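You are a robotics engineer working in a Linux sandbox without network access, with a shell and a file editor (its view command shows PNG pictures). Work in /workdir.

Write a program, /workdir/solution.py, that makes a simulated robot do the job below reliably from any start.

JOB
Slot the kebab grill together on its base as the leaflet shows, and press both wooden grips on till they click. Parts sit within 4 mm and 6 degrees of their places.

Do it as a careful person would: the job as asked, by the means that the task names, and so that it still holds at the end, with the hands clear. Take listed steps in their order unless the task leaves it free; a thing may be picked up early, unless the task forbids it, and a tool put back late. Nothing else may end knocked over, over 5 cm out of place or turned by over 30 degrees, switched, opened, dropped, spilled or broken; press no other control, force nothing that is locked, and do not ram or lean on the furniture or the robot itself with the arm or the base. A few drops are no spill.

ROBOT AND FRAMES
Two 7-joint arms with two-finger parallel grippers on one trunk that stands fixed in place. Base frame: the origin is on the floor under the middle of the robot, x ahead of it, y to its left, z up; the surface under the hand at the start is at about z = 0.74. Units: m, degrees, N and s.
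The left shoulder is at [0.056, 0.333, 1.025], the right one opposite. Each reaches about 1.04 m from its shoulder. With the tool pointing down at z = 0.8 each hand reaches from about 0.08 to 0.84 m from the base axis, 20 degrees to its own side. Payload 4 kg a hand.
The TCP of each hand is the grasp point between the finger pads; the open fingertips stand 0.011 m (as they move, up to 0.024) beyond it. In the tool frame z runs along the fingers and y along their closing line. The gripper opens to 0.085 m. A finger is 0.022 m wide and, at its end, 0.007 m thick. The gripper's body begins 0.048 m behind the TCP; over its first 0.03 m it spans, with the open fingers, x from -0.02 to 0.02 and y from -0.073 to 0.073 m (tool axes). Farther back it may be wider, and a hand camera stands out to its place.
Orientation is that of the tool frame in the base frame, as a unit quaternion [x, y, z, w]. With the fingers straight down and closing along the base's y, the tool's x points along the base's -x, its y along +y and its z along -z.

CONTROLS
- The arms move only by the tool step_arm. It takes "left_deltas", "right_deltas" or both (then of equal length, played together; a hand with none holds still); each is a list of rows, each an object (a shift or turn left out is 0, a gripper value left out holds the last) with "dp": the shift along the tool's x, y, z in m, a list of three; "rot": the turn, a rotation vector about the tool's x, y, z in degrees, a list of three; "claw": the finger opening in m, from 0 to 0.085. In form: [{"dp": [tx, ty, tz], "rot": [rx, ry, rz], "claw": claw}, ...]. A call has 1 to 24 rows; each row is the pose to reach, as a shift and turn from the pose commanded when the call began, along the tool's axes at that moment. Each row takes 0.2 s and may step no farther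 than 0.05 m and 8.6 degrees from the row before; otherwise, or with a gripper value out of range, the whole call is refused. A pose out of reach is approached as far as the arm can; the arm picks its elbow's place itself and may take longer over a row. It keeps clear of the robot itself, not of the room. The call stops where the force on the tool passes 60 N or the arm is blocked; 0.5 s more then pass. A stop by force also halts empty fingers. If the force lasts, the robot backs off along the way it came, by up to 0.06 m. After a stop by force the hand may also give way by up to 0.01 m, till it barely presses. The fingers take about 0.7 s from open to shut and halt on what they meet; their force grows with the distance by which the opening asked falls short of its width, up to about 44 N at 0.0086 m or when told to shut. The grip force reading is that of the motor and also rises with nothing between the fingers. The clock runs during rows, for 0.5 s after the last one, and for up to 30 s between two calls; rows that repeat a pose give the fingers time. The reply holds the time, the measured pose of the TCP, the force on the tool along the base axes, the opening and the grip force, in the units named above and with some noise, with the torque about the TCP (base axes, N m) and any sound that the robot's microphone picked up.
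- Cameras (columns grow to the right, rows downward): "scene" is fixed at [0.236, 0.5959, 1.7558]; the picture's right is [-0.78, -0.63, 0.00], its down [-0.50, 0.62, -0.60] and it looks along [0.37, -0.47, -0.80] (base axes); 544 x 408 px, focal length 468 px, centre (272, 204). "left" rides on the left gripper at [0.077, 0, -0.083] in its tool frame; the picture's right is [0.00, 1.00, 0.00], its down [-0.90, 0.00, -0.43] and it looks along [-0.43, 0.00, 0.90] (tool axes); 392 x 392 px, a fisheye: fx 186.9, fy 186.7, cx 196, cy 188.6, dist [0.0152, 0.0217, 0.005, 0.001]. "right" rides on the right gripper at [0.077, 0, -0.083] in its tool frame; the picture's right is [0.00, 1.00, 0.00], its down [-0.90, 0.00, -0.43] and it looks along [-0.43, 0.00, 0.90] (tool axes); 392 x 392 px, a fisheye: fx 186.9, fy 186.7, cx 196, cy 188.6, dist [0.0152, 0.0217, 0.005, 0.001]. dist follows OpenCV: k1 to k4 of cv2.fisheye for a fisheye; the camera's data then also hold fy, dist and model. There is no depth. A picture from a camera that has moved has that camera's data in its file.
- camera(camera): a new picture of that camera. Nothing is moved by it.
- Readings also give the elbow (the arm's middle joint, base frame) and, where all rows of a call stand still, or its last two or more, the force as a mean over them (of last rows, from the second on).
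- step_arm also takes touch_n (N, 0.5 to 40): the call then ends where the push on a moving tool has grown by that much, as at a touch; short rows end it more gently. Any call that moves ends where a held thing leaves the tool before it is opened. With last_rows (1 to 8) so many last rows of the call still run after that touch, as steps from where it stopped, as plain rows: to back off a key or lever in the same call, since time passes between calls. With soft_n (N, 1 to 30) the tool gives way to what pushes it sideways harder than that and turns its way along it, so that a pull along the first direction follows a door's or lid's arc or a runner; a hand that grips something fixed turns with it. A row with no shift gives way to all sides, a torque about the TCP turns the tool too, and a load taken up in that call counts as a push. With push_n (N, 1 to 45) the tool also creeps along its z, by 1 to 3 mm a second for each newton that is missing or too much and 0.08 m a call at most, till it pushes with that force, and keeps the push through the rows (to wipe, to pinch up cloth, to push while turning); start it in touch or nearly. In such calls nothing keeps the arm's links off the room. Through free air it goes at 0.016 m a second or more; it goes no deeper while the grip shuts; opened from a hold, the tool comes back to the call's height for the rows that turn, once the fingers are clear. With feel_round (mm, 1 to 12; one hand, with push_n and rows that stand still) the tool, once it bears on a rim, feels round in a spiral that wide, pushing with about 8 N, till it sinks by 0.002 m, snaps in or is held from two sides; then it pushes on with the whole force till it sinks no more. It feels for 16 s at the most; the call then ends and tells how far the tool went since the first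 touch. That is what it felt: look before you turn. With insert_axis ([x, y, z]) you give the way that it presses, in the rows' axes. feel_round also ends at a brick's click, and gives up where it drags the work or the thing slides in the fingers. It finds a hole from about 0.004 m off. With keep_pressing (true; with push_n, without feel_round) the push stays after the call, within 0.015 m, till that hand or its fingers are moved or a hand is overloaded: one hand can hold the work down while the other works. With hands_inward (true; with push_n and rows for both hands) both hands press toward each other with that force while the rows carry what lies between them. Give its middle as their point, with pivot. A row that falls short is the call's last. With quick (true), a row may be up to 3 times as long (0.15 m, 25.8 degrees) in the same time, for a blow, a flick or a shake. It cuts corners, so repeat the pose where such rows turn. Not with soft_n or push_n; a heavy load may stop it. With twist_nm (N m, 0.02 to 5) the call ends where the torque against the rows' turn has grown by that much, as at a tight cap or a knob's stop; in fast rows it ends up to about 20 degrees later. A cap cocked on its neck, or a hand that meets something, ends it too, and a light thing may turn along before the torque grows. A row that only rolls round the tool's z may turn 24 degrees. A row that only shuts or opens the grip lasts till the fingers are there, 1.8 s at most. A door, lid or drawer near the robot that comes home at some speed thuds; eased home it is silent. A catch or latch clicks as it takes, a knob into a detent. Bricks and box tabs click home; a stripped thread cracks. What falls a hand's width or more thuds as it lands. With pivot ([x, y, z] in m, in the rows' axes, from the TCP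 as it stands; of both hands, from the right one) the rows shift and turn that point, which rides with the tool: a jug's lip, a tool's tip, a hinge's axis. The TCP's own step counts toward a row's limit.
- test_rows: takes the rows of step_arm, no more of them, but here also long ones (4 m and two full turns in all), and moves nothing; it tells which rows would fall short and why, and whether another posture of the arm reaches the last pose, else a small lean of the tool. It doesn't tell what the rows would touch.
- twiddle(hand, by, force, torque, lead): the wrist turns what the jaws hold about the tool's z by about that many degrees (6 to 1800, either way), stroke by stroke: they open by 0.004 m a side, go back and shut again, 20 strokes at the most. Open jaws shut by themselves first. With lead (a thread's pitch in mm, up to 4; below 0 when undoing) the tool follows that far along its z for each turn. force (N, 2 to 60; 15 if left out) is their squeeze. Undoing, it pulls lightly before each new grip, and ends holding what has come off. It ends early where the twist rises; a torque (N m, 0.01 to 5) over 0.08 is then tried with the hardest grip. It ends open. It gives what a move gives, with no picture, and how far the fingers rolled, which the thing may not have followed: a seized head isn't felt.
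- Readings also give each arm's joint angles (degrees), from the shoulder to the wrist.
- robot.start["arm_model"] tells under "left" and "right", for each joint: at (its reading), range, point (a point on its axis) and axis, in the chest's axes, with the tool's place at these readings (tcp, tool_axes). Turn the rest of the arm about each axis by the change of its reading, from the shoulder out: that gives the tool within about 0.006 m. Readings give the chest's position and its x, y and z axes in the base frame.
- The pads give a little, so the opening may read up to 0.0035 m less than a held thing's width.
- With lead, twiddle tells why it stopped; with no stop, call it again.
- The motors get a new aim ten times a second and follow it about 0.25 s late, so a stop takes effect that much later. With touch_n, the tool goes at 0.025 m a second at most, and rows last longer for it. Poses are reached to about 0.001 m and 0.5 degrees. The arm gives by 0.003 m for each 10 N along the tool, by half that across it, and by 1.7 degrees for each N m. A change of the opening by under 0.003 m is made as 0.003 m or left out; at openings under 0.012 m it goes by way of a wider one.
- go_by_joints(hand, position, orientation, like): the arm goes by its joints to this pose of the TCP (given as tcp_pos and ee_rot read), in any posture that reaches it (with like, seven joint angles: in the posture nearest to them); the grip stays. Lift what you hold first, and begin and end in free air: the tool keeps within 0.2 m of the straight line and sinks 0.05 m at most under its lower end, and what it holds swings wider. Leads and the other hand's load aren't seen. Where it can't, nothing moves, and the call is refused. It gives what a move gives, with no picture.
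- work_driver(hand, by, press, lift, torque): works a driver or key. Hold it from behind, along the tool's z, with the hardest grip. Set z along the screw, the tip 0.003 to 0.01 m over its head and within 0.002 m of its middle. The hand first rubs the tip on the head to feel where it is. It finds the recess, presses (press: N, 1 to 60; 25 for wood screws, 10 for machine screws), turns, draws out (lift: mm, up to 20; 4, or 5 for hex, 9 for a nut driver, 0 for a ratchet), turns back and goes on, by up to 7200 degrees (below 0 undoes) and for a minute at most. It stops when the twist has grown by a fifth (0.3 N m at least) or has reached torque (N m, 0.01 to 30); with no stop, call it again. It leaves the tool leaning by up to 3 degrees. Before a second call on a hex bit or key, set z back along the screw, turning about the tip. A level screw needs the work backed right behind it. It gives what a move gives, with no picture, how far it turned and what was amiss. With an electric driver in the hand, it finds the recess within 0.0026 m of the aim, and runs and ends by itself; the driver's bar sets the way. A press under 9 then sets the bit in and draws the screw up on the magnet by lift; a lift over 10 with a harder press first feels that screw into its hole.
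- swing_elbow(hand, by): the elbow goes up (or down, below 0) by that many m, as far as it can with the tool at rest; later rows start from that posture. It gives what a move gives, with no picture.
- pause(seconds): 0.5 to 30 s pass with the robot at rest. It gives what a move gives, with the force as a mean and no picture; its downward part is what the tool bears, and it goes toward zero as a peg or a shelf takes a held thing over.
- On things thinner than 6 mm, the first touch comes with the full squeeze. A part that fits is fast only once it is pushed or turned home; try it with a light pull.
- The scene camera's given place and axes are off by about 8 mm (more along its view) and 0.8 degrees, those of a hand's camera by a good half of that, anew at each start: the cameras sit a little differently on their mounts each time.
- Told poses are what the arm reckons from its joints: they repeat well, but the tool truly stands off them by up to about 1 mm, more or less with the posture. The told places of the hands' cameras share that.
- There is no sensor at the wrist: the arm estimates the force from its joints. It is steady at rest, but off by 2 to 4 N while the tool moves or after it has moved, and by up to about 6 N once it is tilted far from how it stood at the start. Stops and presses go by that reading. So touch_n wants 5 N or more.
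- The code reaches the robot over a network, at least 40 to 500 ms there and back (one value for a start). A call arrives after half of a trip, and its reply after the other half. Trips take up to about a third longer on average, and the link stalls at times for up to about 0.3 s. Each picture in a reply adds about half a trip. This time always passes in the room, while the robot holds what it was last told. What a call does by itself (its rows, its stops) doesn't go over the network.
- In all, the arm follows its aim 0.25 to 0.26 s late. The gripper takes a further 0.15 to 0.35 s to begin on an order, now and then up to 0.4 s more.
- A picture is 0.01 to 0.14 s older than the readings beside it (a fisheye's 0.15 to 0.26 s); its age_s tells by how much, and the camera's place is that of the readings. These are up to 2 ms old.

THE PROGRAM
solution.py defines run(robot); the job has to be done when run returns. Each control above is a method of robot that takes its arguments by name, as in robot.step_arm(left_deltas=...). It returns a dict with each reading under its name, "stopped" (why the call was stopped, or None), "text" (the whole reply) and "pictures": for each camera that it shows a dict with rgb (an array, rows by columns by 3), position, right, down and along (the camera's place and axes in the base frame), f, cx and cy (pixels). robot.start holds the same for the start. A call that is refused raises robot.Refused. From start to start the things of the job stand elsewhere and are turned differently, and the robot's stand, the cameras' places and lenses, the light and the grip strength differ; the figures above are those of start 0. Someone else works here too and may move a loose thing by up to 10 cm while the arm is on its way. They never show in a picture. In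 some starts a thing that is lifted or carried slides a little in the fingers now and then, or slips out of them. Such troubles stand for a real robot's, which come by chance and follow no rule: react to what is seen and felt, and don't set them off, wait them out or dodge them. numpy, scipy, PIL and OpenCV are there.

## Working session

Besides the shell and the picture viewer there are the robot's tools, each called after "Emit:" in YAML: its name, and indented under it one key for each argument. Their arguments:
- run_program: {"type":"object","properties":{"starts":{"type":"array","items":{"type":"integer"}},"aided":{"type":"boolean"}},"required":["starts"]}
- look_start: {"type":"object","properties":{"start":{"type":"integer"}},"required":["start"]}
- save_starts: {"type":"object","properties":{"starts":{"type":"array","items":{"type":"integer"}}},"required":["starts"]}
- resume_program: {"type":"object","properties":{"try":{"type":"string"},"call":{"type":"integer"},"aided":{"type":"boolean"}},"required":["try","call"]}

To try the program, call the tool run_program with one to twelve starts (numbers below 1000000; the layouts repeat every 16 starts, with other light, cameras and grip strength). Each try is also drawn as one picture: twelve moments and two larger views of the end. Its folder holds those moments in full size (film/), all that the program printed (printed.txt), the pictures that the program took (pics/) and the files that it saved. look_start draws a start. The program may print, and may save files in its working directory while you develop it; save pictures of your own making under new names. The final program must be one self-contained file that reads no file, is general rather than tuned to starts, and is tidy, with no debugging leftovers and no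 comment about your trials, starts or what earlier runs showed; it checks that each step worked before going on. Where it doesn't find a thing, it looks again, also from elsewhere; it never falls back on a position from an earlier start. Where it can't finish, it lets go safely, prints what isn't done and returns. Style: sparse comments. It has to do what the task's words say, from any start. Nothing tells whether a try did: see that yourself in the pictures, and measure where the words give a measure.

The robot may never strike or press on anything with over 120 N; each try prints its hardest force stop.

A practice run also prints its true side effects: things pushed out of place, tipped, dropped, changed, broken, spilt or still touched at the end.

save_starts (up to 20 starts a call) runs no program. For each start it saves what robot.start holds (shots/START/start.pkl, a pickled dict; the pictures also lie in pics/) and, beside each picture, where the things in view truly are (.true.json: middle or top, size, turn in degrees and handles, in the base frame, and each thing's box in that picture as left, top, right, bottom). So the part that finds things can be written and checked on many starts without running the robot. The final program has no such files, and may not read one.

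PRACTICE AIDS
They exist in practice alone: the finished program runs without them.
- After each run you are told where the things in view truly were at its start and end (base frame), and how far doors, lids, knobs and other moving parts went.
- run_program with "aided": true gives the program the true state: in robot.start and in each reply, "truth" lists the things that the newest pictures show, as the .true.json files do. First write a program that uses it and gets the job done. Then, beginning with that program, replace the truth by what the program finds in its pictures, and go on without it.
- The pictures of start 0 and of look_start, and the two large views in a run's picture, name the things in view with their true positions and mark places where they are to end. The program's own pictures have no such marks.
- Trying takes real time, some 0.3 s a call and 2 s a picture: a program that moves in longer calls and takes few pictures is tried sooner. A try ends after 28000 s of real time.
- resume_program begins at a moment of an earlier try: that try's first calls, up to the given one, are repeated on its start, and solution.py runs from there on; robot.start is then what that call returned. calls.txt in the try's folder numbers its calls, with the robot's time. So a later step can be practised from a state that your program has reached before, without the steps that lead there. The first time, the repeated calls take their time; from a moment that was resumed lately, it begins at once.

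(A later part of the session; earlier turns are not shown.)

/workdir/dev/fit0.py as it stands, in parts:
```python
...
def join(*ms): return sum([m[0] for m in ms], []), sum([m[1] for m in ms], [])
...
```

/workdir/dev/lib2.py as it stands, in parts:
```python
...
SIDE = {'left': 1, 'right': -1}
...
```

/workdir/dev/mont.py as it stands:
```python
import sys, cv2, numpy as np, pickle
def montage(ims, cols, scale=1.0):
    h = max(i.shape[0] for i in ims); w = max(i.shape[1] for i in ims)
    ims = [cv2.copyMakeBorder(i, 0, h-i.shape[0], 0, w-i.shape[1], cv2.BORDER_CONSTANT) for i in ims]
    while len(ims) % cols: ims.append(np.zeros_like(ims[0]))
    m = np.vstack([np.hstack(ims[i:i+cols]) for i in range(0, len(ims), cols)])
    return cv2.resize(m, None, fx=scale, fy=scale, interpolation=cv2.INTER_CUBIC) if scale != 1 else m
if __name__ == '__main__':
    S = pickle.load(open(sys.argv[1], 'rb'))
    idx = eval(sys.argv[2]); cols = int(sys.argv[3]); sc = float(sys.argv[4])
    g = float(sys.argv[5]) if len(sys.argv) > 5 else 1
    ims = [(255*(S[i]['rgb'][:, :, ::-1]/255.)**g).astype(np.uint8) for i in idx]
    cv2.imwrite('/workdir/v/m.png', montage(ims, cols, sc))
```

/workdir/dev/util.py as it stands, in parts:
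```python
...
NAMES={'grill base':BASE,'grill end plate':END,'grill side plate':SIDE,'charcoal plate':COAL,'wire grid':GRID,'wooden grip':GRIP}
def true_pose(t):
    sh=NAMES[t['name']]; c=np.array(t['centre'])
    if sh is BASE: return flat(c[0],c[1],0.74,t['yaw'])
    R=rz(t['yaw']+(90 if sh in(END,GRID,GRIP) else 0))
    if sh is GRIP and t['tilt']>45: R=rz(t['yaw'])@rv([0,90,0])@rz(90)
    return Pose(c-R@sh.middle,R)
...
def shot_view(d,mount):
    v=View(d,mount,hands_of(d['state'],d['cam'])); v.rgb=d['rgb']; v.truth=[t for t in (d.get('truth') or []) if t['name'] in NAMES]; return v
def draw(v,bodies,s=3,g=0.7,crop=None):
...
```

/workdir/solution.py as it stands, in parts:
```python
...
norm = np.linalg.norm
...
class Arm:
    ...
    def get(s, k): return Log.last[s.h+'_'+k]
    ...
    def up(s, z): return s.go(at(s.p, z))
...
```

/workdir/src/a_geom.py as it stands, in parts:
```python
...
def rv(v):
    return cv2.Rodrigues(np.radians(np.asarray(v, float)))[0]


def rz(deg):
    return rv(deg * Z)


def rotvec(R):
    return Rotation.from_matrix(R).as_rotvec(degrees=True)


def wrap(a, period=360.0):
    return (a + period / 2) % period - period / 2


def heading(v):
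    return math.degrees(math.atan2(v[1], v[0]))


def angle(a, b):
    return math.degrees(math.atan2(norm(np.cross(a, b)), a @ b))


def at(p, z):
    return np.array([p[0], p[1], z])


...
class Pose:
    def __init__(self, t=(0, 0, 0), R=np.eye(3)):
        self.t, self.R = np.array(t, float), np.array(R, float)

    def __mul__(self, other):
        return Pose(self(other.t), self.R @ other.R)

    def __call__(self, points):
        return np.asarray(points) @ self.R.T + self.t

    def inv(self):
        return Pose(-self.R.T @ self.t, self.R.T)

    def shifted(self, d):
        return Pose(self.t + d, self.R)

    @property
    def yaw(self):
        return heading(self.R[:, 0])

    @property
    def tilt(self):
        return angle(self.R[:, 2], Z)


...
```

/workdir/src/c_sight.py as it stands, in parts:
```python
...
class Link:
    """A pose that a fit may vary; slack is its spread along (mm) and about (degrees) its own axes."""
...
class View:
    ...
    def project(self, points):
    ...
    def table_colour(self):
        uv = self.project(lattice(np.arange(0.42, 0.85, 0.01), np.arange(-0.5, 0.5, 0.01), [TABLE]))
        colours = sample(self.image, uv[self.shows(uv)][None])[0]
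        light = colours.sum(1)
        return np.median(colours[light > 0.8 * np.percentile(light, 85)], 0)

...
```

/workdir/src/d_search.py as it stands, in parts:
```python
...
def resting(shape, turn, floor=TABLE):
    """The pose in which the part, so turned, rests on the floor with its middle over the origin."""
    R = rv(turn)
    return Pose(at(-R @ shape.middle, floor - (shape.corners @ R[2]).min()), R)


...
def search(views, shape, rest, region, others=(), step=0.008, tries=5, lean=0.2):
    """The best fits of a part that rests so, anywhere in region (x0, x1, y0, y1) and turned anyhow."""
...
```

View /workdir/v/m.png

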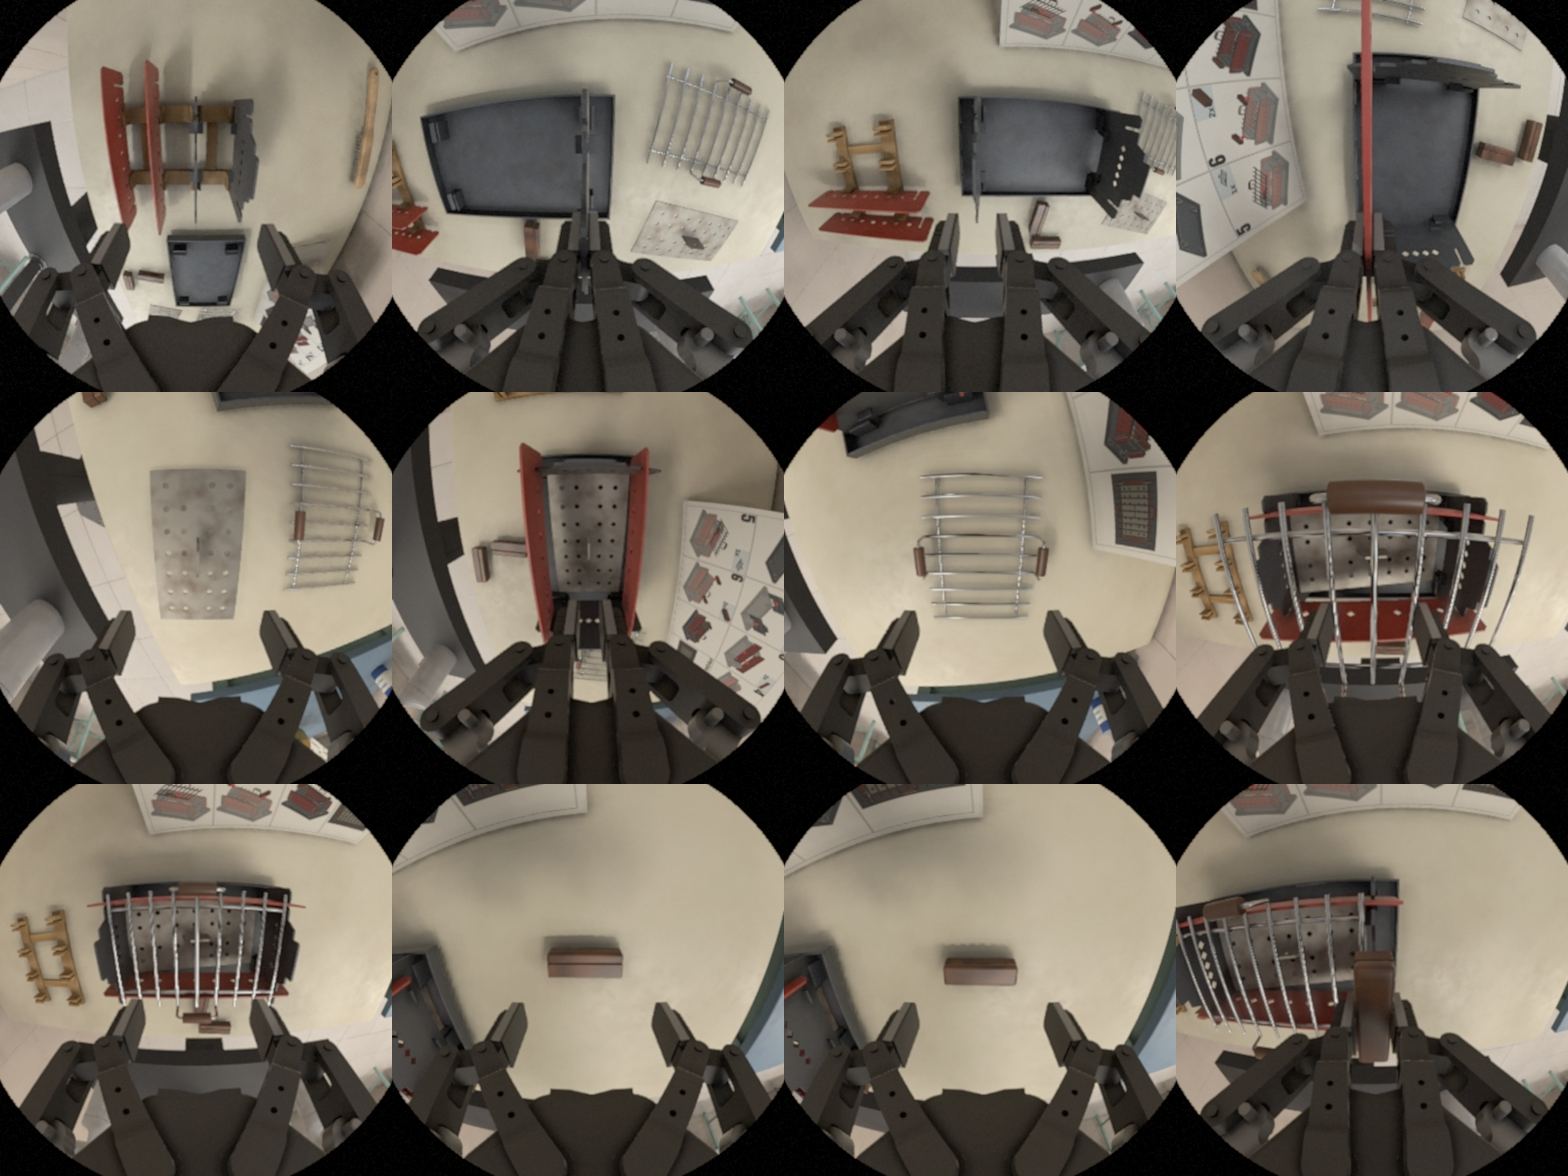

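```bash
cd /workdir/dev; cat > t4.py <<'E'
from util import *
S=pickle.load(open('../runs/011_start1/shots.pkl','rb'))
out=[]
for i,d in enumerate(S):
    if d['cam']=='scene': continue
    v=shot_view(d,Link(CAMERA)); v.image=cv2.GaussianBlur(np.float32(d['rgb']),(0,0),.6)
    out.append('%d%s:%s'%(i,d['cam'][0],np.round(v.table_colour()).astype(int)))
print(' '.join(out))
ims=[]
for i in (28,29,30,32,33,41,42,45):
    d=S[i]; v=shot_view(d,Link(CAMERA))
    t=[t for t in v.truth if t['name']=='wooden grip' and t['centre'][2]<.8]
    if not t: continue
    u,w=np.round(v.project(np.array(t[0]['centre']))).astype(int)
    c=cv2.getRectSubPix(d['rgb'][:,:,::-1].copy(),(110,80),(float(u),float(w)))
    ims.append(cv2.resize((255*(c/255.)**.7).astype(np.uint8),None,fx=3,fy=3,interpolation=cv2.INTER_CUBIC))
cv2.imwrite('../v/m.png',montage(ims,4))
E
python3 t4.py
```

```text
0l:[152 141 117] 1l:[150 139 115] 2l:[145 133 110] 3l:[159 151 132] 4l:[162 155 136] 5l:[159 147 123] 6l:[157 145 121] 7l:[141 131 110] 8l:[139 130 109] 9l:[137 127 105] 10l:[153 141 117] 11l:[148 141 120] 12l:[148 140 120] 13l:[144 133 110] 14l:[154 142 118] 15l:[154 147 127] 16l:[153 143 124] 17r:[164 150 122] 18r:[180 164 133] 19r:[166 152 123] 20r:[145 131 110] 21r:[133 121  99] 22r:[162 148 121] 23r:[174 159 130] 24r:[161 147 121] 25r:[183 168 139] 26r:[181 166 138] 27r:[164 151 125] 28r:[164 149 122] 29r:[164 150 122] 30r:[170 156 127] 32r:[145 134 113] 33r:[167 152 124] 34r:[173 158 129] 35r:[176 162 133] 36r:[167 153 127] 37r:[176 161 133] 38r:[177 163 134] 39r:[181 166 137] 40r:[164 151 125] 41r:[149 134 109] 42r:[171 156 127] 43r:[192 176 144] 45r:[151 139 117] 46r:[162 148 120] 47r:[173 158 129] 48r:[127 113  90] 49r:[123 110  88] 50r:[121 108  86] 51r:[132 118  95] 52r:[135 121  97]
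```

View /workdir/v/m.png

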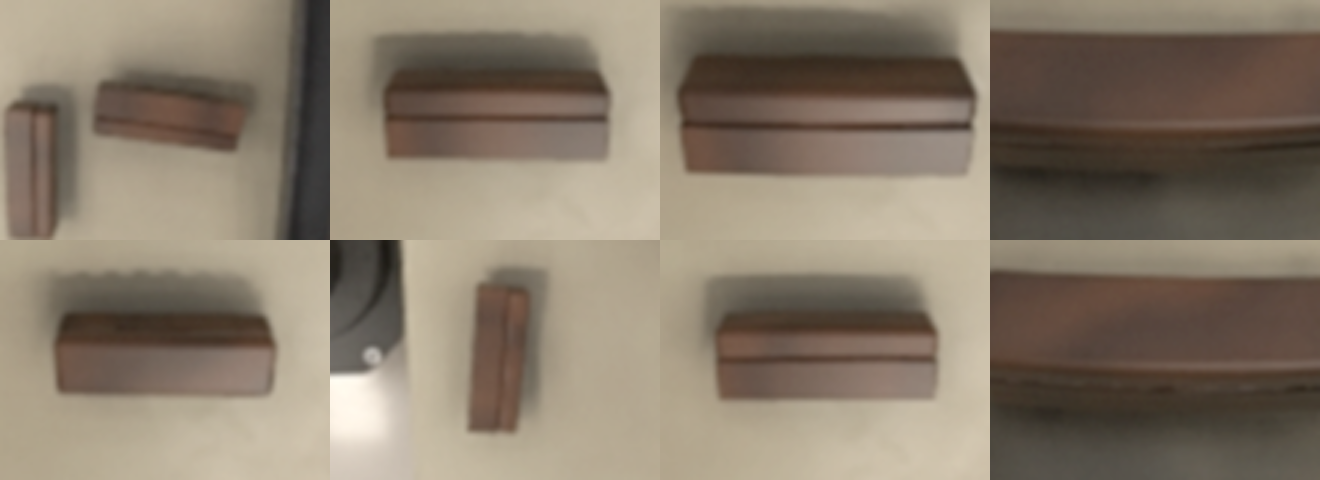

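```bash
cd /workdir; cat > src/e_arm.py <<'E'
# Arms

UPPER_ARM, FOREARM, WRIST = 0.4208, 0.3143, 0.3095
NEAREST, FARTHEST = 0.31, 0.724
CLEAR = 0.93


class Trouble(Exception):
    """A step that did not go as it should."""


def aim(head, lean=0.0):
    """Tool axes: fingers down, the camera toward head and raised by lean."""
    return rz(head) @ rv(-lean * Y) @ np.diag([1.0, -1, -1])


def swing_and_twist(R):
    axis = np.cross(-Z, R[:, 2])
    swing = axis / (norm(axis) + 1e-12) * angle(-Z, R[:, 2])
    return swing, heading((rv(-swing) @ R)[:, 0])


def corner(a, b, opposite):
    return math.degrees(math.acos(np.clip((a * a + b * b - opposite ** 2) / (2 * a * b), -1, 1)))


class Arm:
    def __init__(self, robot, readings, name):
        self.robot, self.readings, self.name = robot, readings, name
        self.shoulder = readings['chest position'] + at(readings['arm_model'][name]['point'][0], 0)
        self.side = np.sign(self.shoulder[1])
        self.home = Pose([0.4, 0.42 * self.side, 1.06], aim(0))
        self.mount = Link(CAMERA, (3, 3, 5, 0.5, 0.5, 0.5))
        self.heard = ''

    def read(self, key):
        return np.array(self.readings[f'{self.name}_{key}'])

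    @property
    def pose(self):
        return Pose(self.read('tcp_pos'), Rotation.from_quat(self.read('ee_rot')).as_matrix())

    @property
    def gap(self):
        return float(self.read('finger_gap'))

    def stretch(self, tool):
        return tool.t - WRIST * tool.R[:, 2] - self.shoulder

    def posture(self, tool):
        """Joint angles for this pose with the elbow straight up."""
        w = self.stretch(tool)
        shoulder, elbow = angle(w, Z) - corner(UPPER_ARM, norm(w), FOREARM), 180 - corner(UPPER_ARM, FOREARM, norm(w))
        R = (rz(heading(w)) @ rv((shoulder + elbow) * Y)).T @ tool.R @ rz(180)
        roll = wrap(heading(R[:, 2]), 180)
        R = rz(-roll) @ R
        pitch = math.degrees(math.atan2(R[0, 2], R[2, 2]))
        turn = heading((rv(-pitch * Y) @ R)[:, 0])
        return np.array([-self.side * heading(w), shoulder, 0, elbow, self.side * roll, pitch, self.side * turn])

    def strain(self, *tools):
        """How hard the worst of these poses is to reach."""
        worst = 0.0
        for tool in tools:
            span = norm(self.stretch(tool))
            if not NEAREST < span < FARTHEST:
                return math.inf
            pitch, turn = abs(self.posture(tool)[5:])
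            if pitch > 108 or turn > 160:
                return math.inf
            worst = max(worst, max(span - 0.69, 0) / 0.01 + max(turn - 120, 0) / 20 + max(15 - pitch, 0) / 15)
        return worst

    def eased(self, tool):
        """The pose, tilted about the TCP as far as the arm needs to reach it."""
        out = tool.t - self.shoulder
        span, bend = norm(self.stretch(tool)), angle(out, tool.R[:, 2])
        if NEAREST <= span <= FARTHEST:
            return tool
        axis = np.cross(out, tool.R[:, 2])
        wanted = corner(norm(out), WRIST, np.clip(span, NEAREST, FARTHEST))
        return Pose(tool.t, rv(axis / norm(axis) * (wanted - bend)) @ tool.R)

    def call(self, control, **arguments):
        reply = getattr(self.robot, control)(**arguments)
        self.readings.update(reply)
        self.heard += ' '.join(line for line in reply['text'].splitlines() if 'heard' in line)
        if 'left the tool' in reply['text']:
            raise Trouble('the part slipped out of the fingers')
        return reply['stopped']

    def path(self, start, goal, step):
        (swing0, twist0), (swing1, twist1) = swing_and_twist(start.R), swing_and_twist(goal.R)
        turn = wrap(twist1 - twist0)
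        a, b = self.posture(self.eased(start)), self.posture(self.eased(goal))
        if abs(turn) > 10:
            wanted = self.side * (a[6] - b[6] + a[0] - b[0])
            turn += 360 * round((wanted - turn) / 360)
        n = math.ceil(max(norm(goal.t - start.t) / step, (abs(turn) + norm(swing1 - swing0)) / 6.5, 1e-9))
        return [Pose(start.t + (goal.t - start.t) * k, rv(swing0 + (swing1 - swing0) * k) @ aim(twist0 + turn * k))
                for k in np.arange(1, n + 1) / n]

    def follow(self, poses, claw=None, **options):
        """Runs through the poses; tells whether the last one was reached."""
        start = self.pose
        for k in range(0, len(poses), 24):
            rows = [{'dp': d.t.tolist(), 'rot': rotvec(d.R).tolist()} for d in (start.inv() * p for p in poses[k:k + 24])]
            if claw is not None:
                rows[0]['claw'] = claw
            stopped = self.call('step_arm', **{f'{self.name}_deltas': rows}, **options)
            start = poses[k:k + 24][-1]
            if stopped or not start.near(self.pose, 0.015, 5):
                return False
        return True

    def move(self, *goals, step=0.04, **options):
        poses = [self.pose]
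        for goal in goals:
            poses += self.path(poses[-1], goal, step)
        return self.follow([self.eased(p) for p in poses[1:] + poses[-1:]], **options)

    def go(self, *goals, exact=False, **options):
        if not self.move(*goals, **options):
            raise Trouble(f'the {self.name} arm was held up: {self.readings["stopped"]}')
        for _ in range(3 * exact):
            if self.eased(goals[-1]).near(self.pose, 0.0005, 0.25):
                break
            self.go(goals[-1])

    def travel(self, goal, height=CLEAR + 0.05, **options):
        """Up, across and down to the goal."""
        start = self.pose
        if start.near(goal, 0.012, 10, level=True):
            return self.go(goal, **options)
        return self.go(*(Pose(at(p.t, max(p.t[2], height)), p.R) for p in (start, goal)), goal, **options)

    def claw(self, opening):
        self.call('step_arm', **{f'{self.name}_deltas': [{'claw': opening}]})

    def unwind(self):
        """Goes home by the joints, into the posture that all moves reckon with."""
        start = self.pose
        self.move(Pose(at(start.t, max(start.t[2], self.home.t[2])), start.R), claw=0.085)
        self.call('go_by_joints', hand=self.name, position=self.home.t.tolist(),
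                  orientation=Rotation.from_matrix(self.home.R).as_quat().tolist(), like=self.posture(self.home).tolist())


E
python3 - <<'E'
p='/workdir/src/a_geom.py'; s=open(p).read()
s=s.replace('''    @property
    def yaw(self):''','''    def near(self, other, shift, turn, level=False):
        d = (other.t - self.t)[:2 if level else 3]
        return norm(d) < shift and norm(rotvec(self.R.T @ other.R)) < turn

    @property
    def yaw(self):''')
open(p,'w').write(s)
E
cat > dev/s1.py <<'E'
import pickle
np.set_printoptions(suppress=True, linewidth=200, precision=4)
STATIONS = [(0.52, 0.3, 1.08, 0, 10), (0.44, 0.24, 1.0, 110, 0), (0.4, 0.1, 1.0, -20, 10), (0.6, 0.12, 1.0, -130, 0)]
def run(robot):
    readings=dict(robot.start); arms=[Arm(robot,readings,n) for n in('left','right')]; shots=[]
    try:
        for arm in arms: arm.unwind()
        for arm in arms:
            for x,y,z,h,l in STATIONS:
                g=Pose([x,y*arm.side,z],aim(h*arm.side,l))
                arm.go(g,claw=0.0); e=(arm.pose.t-g.t)*1000
                robot.pause(seconds=0.5)
                rep=robot.camera(camera=arm.name); d=dict(rep['pictures'][arm.name]); d['cam']=arm.name; d['truth']=rep.get('truth'); d['tag']=''
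                d['state']={k:v for k,v in readings.items() if k not in('arm_model','pictures','text','truth')}; shots.append(d)
                print(readings['time'],e.round(1),arm.read('joint angles').round(),arm.posture(g).round())
            arm.go(arm.home)
    finally: pickle.dump(shots,open('shots.pkl','wb'))
E
cat src/[a-e]*.py dev/s1.py > solution.py; python3 -c "import solution"
```

```text
(no output)
```

Emit:
run_program:
  starts: [1]
  aided: true

```text
start 1: the program ran to its end; ended at 73 s after 30 calls; force stops 0; side effects: none; picture: runs/013_start1/film.png
truly, at the start (base frame, m): grill base middle [0.555, 0.038, 0.758], turned -90.0 degrees; grill end plate middle [0.532, 0.39, 0.827], turned 0.0 degrees; grill end plate middle [0.596, 0.39, 0.827], turned 0.0 degrees; grill side plate middle [0.404, 0.39, 0.792], turned -90.0 degrees; grill side plate middle [0.468, 0.39, 0.792], turned -90.0 degrees; charcoal plate middle [0.397, -0.285, 0.761], turned -105.0 degrees; wire grid middle [0.606, -0.283, 0.759], turned -100.0 degrees; wooden grip middle [0.403, 0.025, 0.751], turned -98.0 degrees; wooden grip middle [0.329, -0.006, 0.751], turned -4.0 degrees
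truly, at the end (base frame, m): grill base middle [0.555, 0.038, 0.758], turned -90.0 degrees; grill end plate middle [0.532, 0.39, 0.827], turned 0.0 degrees; grill end plate middle [0.596, 0.39, 0.827], turned 0.0 degrees; grill side plate middle [0.404, 0.39, 0.792], turned -90.0 degrees; grill side plate middle [0.468, 0.39, 0.792], turned -90.0 degrees; charcoal plate middle [0.397, -0.285, 0.761], turned -105.0 degrees; wire grid middle [0.606, -0.283, 0.759], turned -100.0 degrees; wooden grip middle [0.403, 0.025, 0.751], turned -98.0 degrees; wooden grip middle [0.329, -0.006, 0.751], turned -4.0 degrees
19.0 [ 0.4 -0.1 -0.1] [ 0. 14. -5. 86.  2. 71. -6.] [ 4. 13.  0. 86.  1. 71. -4.]
25.3 [-0.2  0.  -0.1] [  20.   14.    9.  100.   -2.   67. -121.] [  13.   14.    0.   99.    0.   67. -123.]
32.1 [0.8 0.  0.5] [ 22.  11. -16. 104.   7.  56. -22.] [ 36.  10.   0. 105.   3.  55. -18.]
38.4 [-0.2 -0.4  0.1] [  6.  44. -36.  57.  24.  86.  94.] [ 21.  40.   0.  58.   0.  83. 109.]
46.9 [-0.6  0.2 -0.2] [ 2. 13. -3. 86.  2. 71. -5.] [ 4. 13.  0. 86.  1. 71. -4.]
53.1 [0.3 0.  0. ] [  19.   14.    7.  100.   -2.   66. -121.] [  13.   14.    0.   99.   -0.   67. -123.]
60.0 [-0.4  0.3 -0.1] [ 21.  11. -18. 104.   8.  56. -22.] [ 36.  10.   0. 105.   3.  55. -18.]
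66.3 [-0.4 -0.1 -0.8] [  6.  44. -35.  57.  23.  85.  95.] [ 21.  39.   0.  58.  -0.  83. 109.]
```

```bash
cd /workdir; sed -i "/print(readings/d" dev/s1.py; cat src/[a-e]*.py dev/s1.py > solution.py
```

```text
(no output)
```

Emit:
run_program:
  starts: [0,2,3,4,5,6,7,10,13,14]
  aided: true

```text
start 0: the program ran to its end; ended at 85 s after 30 calls; force stops 0; side effects: none; picture: runs/014_start0/film.png
truly, at the start (base frame, m): grill base middle [0.721, 0.007, 0.758], turned 177.0 degrees; grill end plate middle [0.682, 0.34, 0.827], turned 0.0 degrees; grill end plate middle [0.746, 0.34, 0.827], turned 0.0 degrees; grill side plate middle [0.554, 0.34, 0.792], turned -90.0 degrees; grill side plate middle [0.618, 0.34, 0.792], turned -90.0 degrees; charcoal plate middle [0.571, -0.324, 0.761], turned 73.0 degrees; wire grid middle [0.78, -0.256, 0.759], turned 90.0 degrees; wooden grip middle [0.494, 0.004, 0.751], turned 159.0 degrees; wooden grip middle [0.505, -0.113, 0.751], turned 96.0 degrees
truly, at the end (base frame, m): grill base middle [0.721, 0.007, 0.758], turned 177.0 degrees; grill end plate middle [0.682, 0.34, 0.827], turned 0.0 degrees; grill end plate middle [0.746, 0.34, 0.827], turned 0.0 degrees; grill side plate middle [0.554, 0.34, 0.792], turned -90.0 degrees; grill side plate middle [0.618, 0.34, 0.792], turned -90.0 degrees; charcoal plate middle [0.571, -0.324, 0.761], turned 73.0 degrees; wire grid middle [0.78, -0.256, 0.759], turned 90.0 degrees; wooden grip middle [0.494, 0.004, 0.751], turned 159.0 degrees; wooden grip middle [0.505, -0.113, 0.751], turned 96.0 degrees

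start 2: the program ran to its end; ended at 70 s after 30 calls; force stops 0; side effects: none; picture: runs/014_start2/film.png
truly, at the start (base frame, m): grill base middle [0.663, -0.05, 0.758], turned -96.0 degrees; grill end plate middle [0.682, 0.29, 0.827], turned 0.0 degrees; grill end plate middle [0.746, 0.29, 0.827], turned 0.0 degrees; grill side plate middle [0.554, 0.29, 0.792], turned -90.0 degrees; grill side plate middle [0.618, 0.29, 0.792], turned -90.0 degrees; charcoal plate middle [0.528, -0.351, 0.761], turned -98.0 degrees; wire grid middle [0.735, -0.42, 0.759], turned -74.0 degrees; wooden grip middle [0.822, -0.063, 0.751], turned 139.0 degrees; wooden grip middle [0.516, -0.154, 0.751], turned -3.0 degrees
truly, at the end (base frame, m): grill base middle [0.663, -0.05, 0.758], turned -96.0 degrees; grill end plate middle [0.682, 0.29, 0.827], turned 0.0 degrees; grill end plate middle [0.746, 0.29, 0.827], turned 0.0 degrees; grill side plate middle [0.554, 0.29, 0.792], turned -90.0 degrees; grill side plate middle [0.618, 0.29, 0.792], turned -90.0 degrees; charcoal plate middle [0.528, -0.351, 0.761], turned -98.0 degrees; wire grid middle [0.735, -0.42, 0.759], turned -74.0 degrees; wooden grip middle [0.822, -0.063, 0.751], turned 139.0 degrees; wooden grip middle [0.516, -0.154, 0.751], turned -3.0 degrees

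start 3: the program ran to its end; ended at 73 s after 30 calls; force stops 0; side effects: none; picture: runs/014_start3/film.png
truly, at the start (base frame, m): grill base middle [0.719, -0.021, 0.758], turned -90.0 degrees; grill end plate middle [0.682, 0.29, 0.827], turned 0.0 degrees; grill end plate middle [0.746, 0.29, 0.827], turned 0.0 degrees; grill side plate middle [0.554, 0.29, 0.792], turned -90.0 degrees; grill side plate middle [0.618, 0.29, 0.792], turned -90.0 degrees; charcoal plate middle [0.53, -0.312, 0.761], turned -83.0 degrees; wire grid middle [0.747, -0.417, 0.759], turned 116.0 degrees; wooden grip middle [0.484, 0.25, 0.751], turned -13.0 degrees; wooden grip middle [0.563, -0.066, 0.751], turned 47.0 degrees
truly, at the end (base frame, m): grill base middle [0.719, -0.021, 0.758], turned -90.0 degrees; grill end plate middle [0.682, 0.29, 0.827], turned 0.0 degrees; grill end plate middle [0.746, 0.29, 0.827], turned 0.0 degrees; grill side plate middle [0.554, 0.29, 0.792], turned -90.0 degrees; grill side plate middle [0.618, 0.29, 0.792], turned -90.0 degrees; charcoal plate middle [0.53, -0.312, 0.761], turned -83.0 degrees; wire grid middle [0.747, -0.417, 0.759], turned 116.0 degrees; wooden grip middle [0.484, 0.25, 0.751], turned -13.0 degrees; wooden grip middle [0.563, -0.066, 0.751], turned 47.0 degrees

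start 4: the program ran to its end; ended at 85 s after 30 calls; force stops 0; side effects: none; picture: runs/014_start4/film.png
truly, at the start (base frame, m): grill base middle [0.525, 0.031, 0.758], turned 177.0 degrees; grill end plate middle [0.532, 0.29, 0.827], turned 0.0 degrees; grill end plate middle [0.596, 0.29, 0.827], turned 0.0 degrees; grill side plate middle [0.404, 0.29, 0.792], turned -90.0 degrees; grill side plate middle [0.468, 0.29, 0.792], turned -90.0 degrees; charcoal plate middle [0.438, -0.432, 0.761], turned -87.0 degrees; wire grid middle [0.659, -0.252, 0.759], turned -101.0 degrees; wooden grip middle [0.344, 0.198, 0.751], turned 62.0 degrees; wooden grip middle [0.501, -0.248, 0.751], turned 35.0 degrees
truly, at the end (base frame, m): grill base middle [0.525, 0.031, 0.758], turned 177.0 degrees; grill end plate middle [0.532, 0.29, 0.827], turned 0.0 degrees; grill end plate middle [0.596, 0.29, 0.827], turned 0.0 degrees; grill side plate middle [0.404, 0.29, 0.792], turned -90.0 degrees; grill side plate middle [0.468, 0.29, 0.792], turned -90.0 degrees; charcoal plate middle [0.438, -0.432, 0.761], turned -87.0 degrees; wire grid middle [0.659, -0.252, 0.759], turned -101.0 degrees; wooden grip middle [0.344, 0.198, 0.751], turned 62.0 degrees; wooden grip middle [0.501, -0.248, 0.751], turned 35.0 degrees

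start 5: the program ran to its end; ended at 73 s after 30 calls; force stops 0; side effects: none; picture: runs/014_start5/film.png
truly, at the start (base frame, m): grill base middle [0.58, 0.068, 0.758], turned 85.0 degrees; grill end plate middle [0.582, 0.39, 0.827], turned 0.0 degrees; grill end plate middle [0.646, 0.39, 0.827], turned 0.0 degrees; grill side plate middle [0.454, 0.39, 0.792], turned -90.0 degrees; grill side plate middle [0.518, 0.39, 0.792], turned -90.0 degrees; charcoal plate middle [0.434, -0.257, 0.761], turned -97.0 degrees; wire grid middle [0.673, -0.372, 0.759], turned 5.0 degrees; wooden grip middle [0.377, 0.199, 0.751], turned -132.0 degrees; wooden grip middle [0.43, 0.107, 0.751], turned -167.0 degrees
truly, at the end (base frame, m): grill base middle [0.58, 0.068, 0.758], turned 85.0 degrees; grill end plate middle [0.582, 0.39, 0.827], turned 0.0 degrees; grill end plate middle [0.646, 0.39, 0.827], turned 0.0 degrees; grill side plate middle [0.454, 0.39, 0.792], turned -90.0 degrees; grill side plate middle [0.518, 0.39, 0.792], turned -90.0 degrees; charcoal plate middle [0.434, -0.257, 0.761], turned -97.0 degrees; wire grid middle [0.673, -0.372, 0.759], turned 5.0 degrees; wooden grip middle [0.377, 0.199, 0.751], turned -132.0 degrees; wooden grip middle [0.43, 0.107, 0.751], turned -167.0 degrees

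start 6: the program ran to its end; ended at 73 s after 30 calls; force stops 0; side effects: none; picture: runs/014_start6/film.png
truly, at the start (base frame, m): grill base middle [0.68, 0.12, 0.758], turned -90.0 degrees; grill end plate middle [0.682, 0.44, 0.827], turned 0.0 degrees; grill end plate middle [0.746, 0.44, 0.827], turned 0.0 degrees; grill side plate middle [0.554, 0.44, 0.792], turned -90.0 degrees; grill side plate middle [0.618, 0.44, 0.792], turned -90.0 degrees; charcoal plate middle [0.559, -0.173, 0.761], turned -79.0 degrees; wire grid middle [0.797, -0.159, 0.759], turned 91.0 degrees; wooden grip middle [0.487, 0.285, 0.751], turned -138.0 degrees; wooden grip middle [0.52, 0.187, 0.751], turned 143.0 degrees
truly, at the end (base frame, m): grill base middle [0.68, 0.12, 0.758], turned -90.0 degrees; grill end plate middle [0.682, 0.44, 0.827], turned 0.0 degrees; grill end plate middle [0.746, 0.44, 0.827], turned 0.0 degrees; grill side plate middle [0.554, 0.44, 0.792], turned -90.0 degrees; grill side plate middle [0.618, 0.44, 0.792], turned -90.0 degrees; charcoal plate middle [0.559, -0.173, 0.761], turned -79.0 degrees; wire grid middle [0.797, -0.159, 0.759], turned 91.0 degrees; wooden grip middle [0.487, 0.285, 0.751], turned -138.0 degrees; wooden grip middle [0.52, 0.187, 0.751], turned 143.0 degrees

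start 7: the program ran to its end; ended at 69 s after 30 calls; force stops 0; side effects: none; picture: runs/014_start7/film.png
truly, at the start (base frame, m): grill base middle [0.597, -0.117, 0.758], turned 77.0 degrees; grill end plate middle [0.532, 0.24, 0.827], turned 0.0 degrees; grill end plate middle [0.596, 0.24, 0.827], turned 0.0 degrees; grill side plate middle [0.404, 0.24, 0.792], turned -90.0 degrees; grill side plate middle [0.468, 0.24, 0.792], turned -90.0 degrees; charcoal plate middle [0.39, -0.418, 0.761], turned -90.0 degrees; wire grid middle [0.602, -0.475, 0.759], turned -165.0 degrees; wooden grip middle [0.4, -0.097, 0.751], turned -50.0 degrees; wooden grip middle [0.401, -0.215, 0.751], turned -70.0 degrees
truly, at the end (base frame, m): grill base middle [0.597, -0.117, 0.758], turned 77.0 degrees; grill end plate middle [0.532, 0.24, 0.827], turned 0.0 degrees; grill end plate middle [0.596, 0.24, 0.827], turned 0.0 degrees; grill side plate middle [0.404, 0.24, 0.792], turned -90.0 degrees; grill side plate middle [0.468, 0.24, 0.792], turned -90.0 degrees; charcoal plate middle [0.39, -0.418, 0.761], turned -90.0 degrees; wire grid middle [0.602, -0.475, 0.759], turned -165.0 degrees; wooden grip middle [0.4, -0.097, 0.751], turned -50.0 degrees; wooden grip middle [0.401, -0.215, 0.751], turned -70.0 degrees

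start 10: the program ran to its end; ended at 69 s after 30 calls; force stops 0; side effects: none; picture: runs/014_start10/film.png
truly, at the start (base frame, m): grill base middle [0.529, 0.021, 0.758], turned 89.0 degrees; grill end plate middle [0.582, 0.34, 0.827], turned 0.0 degrees; grill end plate middle [0.646, 0.34, 0.827], turned 0.0 degrees; grill side plate middle [0.454, 0.34, 0.792], turned -90.0 degrees; grill side plate middle [0.518, 0.34, 0.792], turned -90.0 degrees; charcoal plate middle [0.447, -0.333, 0.761], turned -87.0 degrees; wire grid middle [0.626, -0.338, 0.759], turned 90.0 degrees; wooden grip middle [0.379, 0.073, 0.751], turned -45.0 degrees; wooden grip middle [0.705, 0.111, 0.751], turned -129.0 degrees
truly, at the end (base frame, m): grill base middle [0.529, 0.021, 0.758], turned 89.0 degrees; grill end plate middle [0.582, 0.34, 0.827], turned 0.0 degrees; grill end plate middle [0.646, 0.34, 0.827], turned 0.0 degrees; grill side plate middle [0.454, 0.34, 0.792], turned -90.0 degrees; grill side plate middle [0.518, 0.34, 0.792], turned -90.0 degrees; charcoal plate middle [0.447, -0.333, 0.761], turned -87.0 degrees; wire grid middle [0.626, -0.338, 0.759], turned 90.0 degrees; wooden grip middle [0.379, 0.073, 0.751], turned -45.0 degrees; wooden grip middle [0.705, 0.111, 0.751], turned -129.0 degrees

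start 13: the program ran to its end; ended at 72 s after 30 calls; force stops 0; side effects: none; picture: runs/014_start13/film.png
truly, at the start (base frame, m): grill base middle [0.716, 0.04, 0.758], turned -3.0 degrees; grill end plate middle [0.682, 0.34, 0.827], turned 0.0 degrees; grill end plate middle [0.746, 0.34, 0.827], turned 0.0 degrees; grill side plate middle [0.554, 0.34, 0.792], turned -90.0 degrees; grill side plate middle [0.618, 0.34, 0.792], turned -90.0 degrees; charcoal plate middle [0.53, -0.298, 0.761], turned -82.0 degrees; wire grid middle [0.759, -0.303, 0.759], turned 96.0 degrees; wooden grip middle [0.508, 0.178, 0.751], turned -180.0 degrees; wooden grip middle [0.511, -0.101, 0.751], turned 35.0 degrees
truly, at the end (base frame, m): grill base middle [0.716, 0.04, 0.758], turned -3.0 degrees; grill end plate middle [0.682, 0.34, 0.827], turned 0.0 degrees; grill end plate middle [0.746, 0.34, 0.827], turned 0.0 degrees; grill side plate middle [0.554, 0.34, 0.792], turned -90.0 degrees; grill side plate middle [0.618, 0.34, 0.792], turned -90.0 degrees; charcoal plate middle [0.53, -0.298, 0.761], turned -82.0 degrees; wire grid middle [0.759, -0.303, 0.759], turned 96.0 degrees; wooden grip middle [0.508, 0.178, 0.751], turned -180.0 degrees; wooden grip middle [0.511, -0.101, 0.751], turned 35.0 degrees

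start 14: the program ran to its end; ended at 68 s after 30 calls; force stops 0; side effects: none; picture: runs/014_start14/film.png
truly, at the start (base frame, m): grill base middle [0.611, 0.047, 0.758], turned -85.0 degrees; grill end plate middle [0.582, 0.39, 0.827], turned 0.0 degrees; grill end plate middle [0.646, 0.39, 0.827], turned 0.0 degrees; grill side plate middle [0.454, 0.39, 0.792], turned -90.0 degrees; grill side plate middle [0.518, 0.39, 0.792], turned -90.0 degrees; charcoal plate middle [0.427, -0.275, 0.761], turned -103.0 degrees; wire grid middle [0.663, -0.25, 0.759], turned -94.0 degrees; wooden grip middle [0.449, -0.033, 0.751], turned -152.0 degrees; wooden grip middle [0.4, 0.156, 0.751], turned -62.0 degrees
truly, at the end (base frame, m): grill base middle [0.611, 0.047, 0.758], turned -85.0 degrees; grill end plate middle [0.582, 0.39, 0.827], turned 0.0 degrees; grill end plate middle [0.646, 0.39, 0.827], turned 0.0 degrees; grill side plate middle [0.454, 0.39, 0.792], turned -90.0 degrees; grill side plate middle [0.518, 0.39, 0.792], turned -90.0 degrees; charcoal plate middle [0.427, -0.275, 0.761], turned -103.0 degrees; wire grid middle [0.663, -0.25, 0.759], turned -94.0 degrees; wooden grip middle [0.449, -0.033, 0.751], turned -152.0 degrees; wooden grip middle [0.4, 0.156, 0.751], turned -62.0 degrees
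```

```bash
ls /workdir/runs
```

```text
002_start12
003_start14
004_start14
005_start14
006_start14
007_start14
007_start5
009_start10
010_start1
011_start1
012_start1
013_start1
014_start0
014_start10
014_start13
014_start14
014_start2
014_start3
014_start4
014_start5
014_start6
014_start7
```

```bash
cd /workdir/dev; cat > t5.py <<'E'
from util import *
import time
REST={BASE:resting(BASE,[0,0,0],0.7465),END:resting(END,[0,0,0],0.752),SIDE:resting(SIDE,[0,0,0],0.752),COAL:resting(COAL,[0,0,0]),GRID:resting(GRID,[0,0,0]),GRIP:resting(GRIP,[90,0,0])}
AREA=(0.26,0.92,-0.6,0.6)
for r in sys.argv[1:]:
    S=pickle.load(open(f'../runs/{r}/shots.pkl','rb')); t0=time.time()
    M={c:Link(CAMERA,(3,3,5,.5,.5,.5)) for c in('left','right')}
    V=[shot_view(d,M[d['cam']]) for d in S]
    truth={(t['name'],tuple(t['centre'])):t for v in V for t in v.truth}.values()
    def err(b): return min([(b.pose(b.shape.middle)-true_pose(t)(b.shape.middle))*1000 for t in truth if NAMES[t['name']] is b.shape],key=norm)
    base=search(V,BASE,REST[BASE],AREA,step=0.012)[0]; r0=base.rating
    fit(V,[base],reaches=(10,7,5,3,2)); found=[base]; out='%s base %.2f %.2f'%(r,r0,base.score)
    for sh,n in [(COAL,1),(SIDE,2),(END,2),(GRIP,2),(GRID,1)]:
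        for j in range(n):
            c=search(V,sh,REST[sh],AREA,found,step=0.006 if sh in(GRID,GRIP) else 0.008,lean=2 if sh in (END,SIDE) else .2)
            if not c: out+=' | %s none'%sh.name[:4]; continue
            out+=' | %s %.2f %2.0f (%.2f)'%(sh.name[5:9],c[0].rating,norm(err(c[0])),max([b.rating for b in c if norm(err(b))>20]+[0]))
            found.append(c[0])
    fit(V,found)
    print(out,'%.0fs'%(time.time()-t0)); print('   err',' '.join('%.1f'%norm(err(b)) for b in found),'| score',' '.join('%.2f'%b.score for b in found),'mount',[(m.x*m.sigma*[1e3,1e3,1e3,1,1,1]).round(1).tolist() for m in M.values()],flush=True)
cv2.imwrite('../v/m.png',montage([draw(v,found,s=1) for v in V],4))
E
export OMP_NUM_THREADS=1; (python3 t5.py 014_start{0,2,3,4,5} > /tmp/a.txt 2>&1 &) ; python3 t5.py 013_start1 014_start{7,10,13,14,6} ; cat /tmp/a.txt
```

```text
013_start1 base 1.00 0.98 | oal  0.99  1 (0.70) | plat 0.85  4 (0.77) | plat 0.75  1 (0.65) | late 0.78  2 (0.54) | late 0.69  1 (0.54) | n gr 0.93  1 (0.00) | n gr 0.89  4 (0.64) | grid 0.91  5 (0.56) 35s
   err 2.4 0.6 4.4 2.1 3.3 2.6 0.3 1.3 4.9 | score 0.99 0.99 0.84 0.73 0.77 0.70 0.93 0.90 0.91 mount [[3.0, 0.0, -0.9, -0.0, -0.5, -0.2], [-0.4, 4.5, -2.7, 0.4, 0.1, -0.1]]
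014_start7 base 0.99 0.98 | oal  0.99  1 (0.83) | plat 0.83  2 (0.72) | plat 0.78  2 (0.68) | late 0.78  2 (0.43) | late 0.66  2 (0.48) | n gr 0.98  2 (0.00) | n gr 0.97  2 (0.65) | grid 0.91  1 (0.62) 33s
   err 1.7 1.7 3.1 3.0 3.4 3.1 1.1 1.0 3.0 | score 0.95 0.99 0.82 0.77 0.79 0.67 0.97 0.97 0.92 mount [[-2.0, -4.1, -2.1, -0.4, 0.3, -0.2], [0.5, -2.4, -0.8, 0.3, -0.1, -0.4]]
014_start10 base 0.89 0.98 | oal  0.99  2 (0.66) | plat 0.83  1 (0.75) | plat 0.80  2 (0.75) | late 0.84  2 (0.41) | late 0.72  2 (0.55) | n gr 0.98  2 (0.00) | n gr 0.95  1 (0.53) | grid 0.93  4 (0.72) 32s
   err 1.5 1.2 2.4 2.8 3.1 3.0 2.8 1.1 4.1 | score 0.98 0.99 0.82 0.81 0.86 0.73 0.97 0.95 0.91 mount [[-5.3, 1.4, 3.6, -0.1, -0.5, -0.4], [-2.7, 1.1, -1.7, 0.8, 0.4, 0.1]]
014_start13 base 0.99 0.97 | oal  0.99  0 (0.80) | plat 0.83  1 (0.74) | plat 0.81  2 (0.74) | late 0.84  2 (0.59) | late 0.77  2 (0.60) | n gr 0.98  0 (0.00) | n gr 0.95  1 (0.00) | grid 0.91  6 (0.70) 31s
   err 1.8 1.2 2.0 2.6 2.5 2.6 0.8 1.2 3.2 | score 0.99 0.99 0.83 0.81 0.86 0.73 0.97 0.92 0.91 mount [[-2.0, 1.4, 3.6, -0.1, 0.0, 0.1], [5.8, 3.1, -1.6, 0.1, -0.1, -0.3]]
014_start14 base 0.99 0.98 | oal  0.99  1 (0.72) | plat 0.80  2 (0.75) | plat 0.79  2 (0.72) | late 0.89  1 (0.51) | late 0.76  1 (0.52) | n gr 0.98  1 (0.00) | n gr 0.97  1 (0.00) | grid 0.95  3 (0.62) 34s
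   err 1.5 2.1 2.3 2.5 2.0 2.1 1.4 1.3 2.4 | score 0.99 0.98 0.79 0.78 0.88 0.78 0.97 0.98 0.95 mount [[-0.8, 3.9, 1.4, 0.3, -0.1, -0.3], [-2.6, 3.2, 6.9, -0.1, -0.2, 0.3]]
014_start6 base 0.97 0.97 | oal  0.99  0 (0.71) | plat 0.82  1 (0.74) | plat 0.75  2 (0.62) | late 0.83  5 (0.59) | late 0.73  3 (0.59) | n gr 0.98  1 (0.00) | n gr 0.98  1 (0.00) | grid 0.96  5 (0.59) 36s
   err 2.7 0.9 2.1 3.0 4.3 3.9 0.6 2.4 4.3 | score 0.96 0.99 0.81 0.77 0.85 0.57 0.97 0.97 0.95 mount [[2.6, 7.0, -3.9, -0.4, -0.3, -0.3], [-0.1, 1.2, 3.3, 0.5, -0.1, 0.0]]
014_start0 base 0.91 0.98 | oal  0.99  1 (0.70) | plat 0.81  2 (0.66) | plat 0.76  3 (0.66) | late 0.82 17 (0.46) | late 0.77 18 (0.55) | n gr 0.97  1 (0.00) | n gr 0.97  1 (0.00) | grid 0.84  4 (0.48) 35s
   err 1.3 1.9 2.7 3.8 4.2 23.3 1.6 1.2 4.1 | score 0.94 0.99 0.79 0.71 0.58 0.35 0.98 0.98 0.82 mount [[3.6, -2.9, -5.6, 0.7, -0.2, 0.7], [-0.1, 5.4, 0.4, 0.4, -0.1, 0.5]]
014_start2 base 0.97 0.96 | oal  0.98  1 (0.70) | plat 0.87  2 (0.67) | plat 0.83  2 (0.69) | late 0.86  3 (0.51) | late 0.76  3 (0.54) | n gr 0.96  4 (0.00) | n gr 0.93  2 (0.00) | grid 0.91  7 (0.79) 32s
   err 2.6 0.5 2.3 3.0 3.0 2.9 3.5 0.8 7.2 | score 0.98 0.98 0.88 0.81 0.87 0.73 0.96 0.92 0.91 mount [[-1.9, 4.2, 1.4, -0.0, 0.1, -0.2], [-1.9, 0.4, -0.4, 0.1, 0.4, -0.3]]
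014_start3 base 0.94 0.98 | oal  0.99  1 (0.69) | plat 0.83  2 (0.69) | plat 0.82  2 (0.69) | late 0.78  2 (0.55) | late 0.70  1 (0.55) | n gr 0.97  1 (0.00) | n gr 0.95  1 (0.00) | grid 0.90 11 (0.72) 34s
   err 1.7 1.2 2.2 1.9 2.7 2.3 0.5 1.5 10.3 | score 0.98 0.99 0.83 0.81 0.87 0.69 0.96 0.95 0.91 mount [[1.2, 0.7, -1.0, -0.5, -0.0, -0.1], [1.8, -1.7, 4.8, -0.0, -0.1, 0.3]]
014_start4 base 0.85 0.95 | oal  0.99  2 (0.76) | plat 0.81  1 (0.72) | plat 0.76  0 (0.70) | late 0.82  2 (0.00) | late 0.70  1 (0.48) | n gr 0.97  1 (0.00) | n gr 0.93  2 (0.68) | grid 0.93  7 (0.62) 34s
   err 1.9 0.6 3.1 2.5 3.6 3.3 0.9 3.0 6.7 | score 0.95 0.99 0.80 0.75 0.81 0.72 0.97 0.92 0.91 mount [[-1.0, 7.5, -3.4, -0.1, 0.1, 0.0], [2.7, 2.6, 1.1, 0.3, -0.2, -0.0]]
014_start5 base 0.93 0.97 | oal  0.99  1 (0.80) | plat 0.83  1 (0.75) | plat 0.81  0 (0.72) | late 0.86  1 (0.36) | late 0.74  1 (0.53) | n gr 0.96  1 (0.00) | n gr 0.94  1 (0.00) | grid 0.90  5 (0.72) 35s
   err 1.5 1.1 1.4 1.9 2.3 2.0 0.2 1.6 5.0 | score 0.98 0.99 0.81 0.81 0.86 0.74 0.94 0.95 0.93 mount [[-1.9, 0.9, -0.7, 0.1, -0.4, -0.7], [5.4, 4.5, -4.3, 0.5, -0.7, -0.4]]
```

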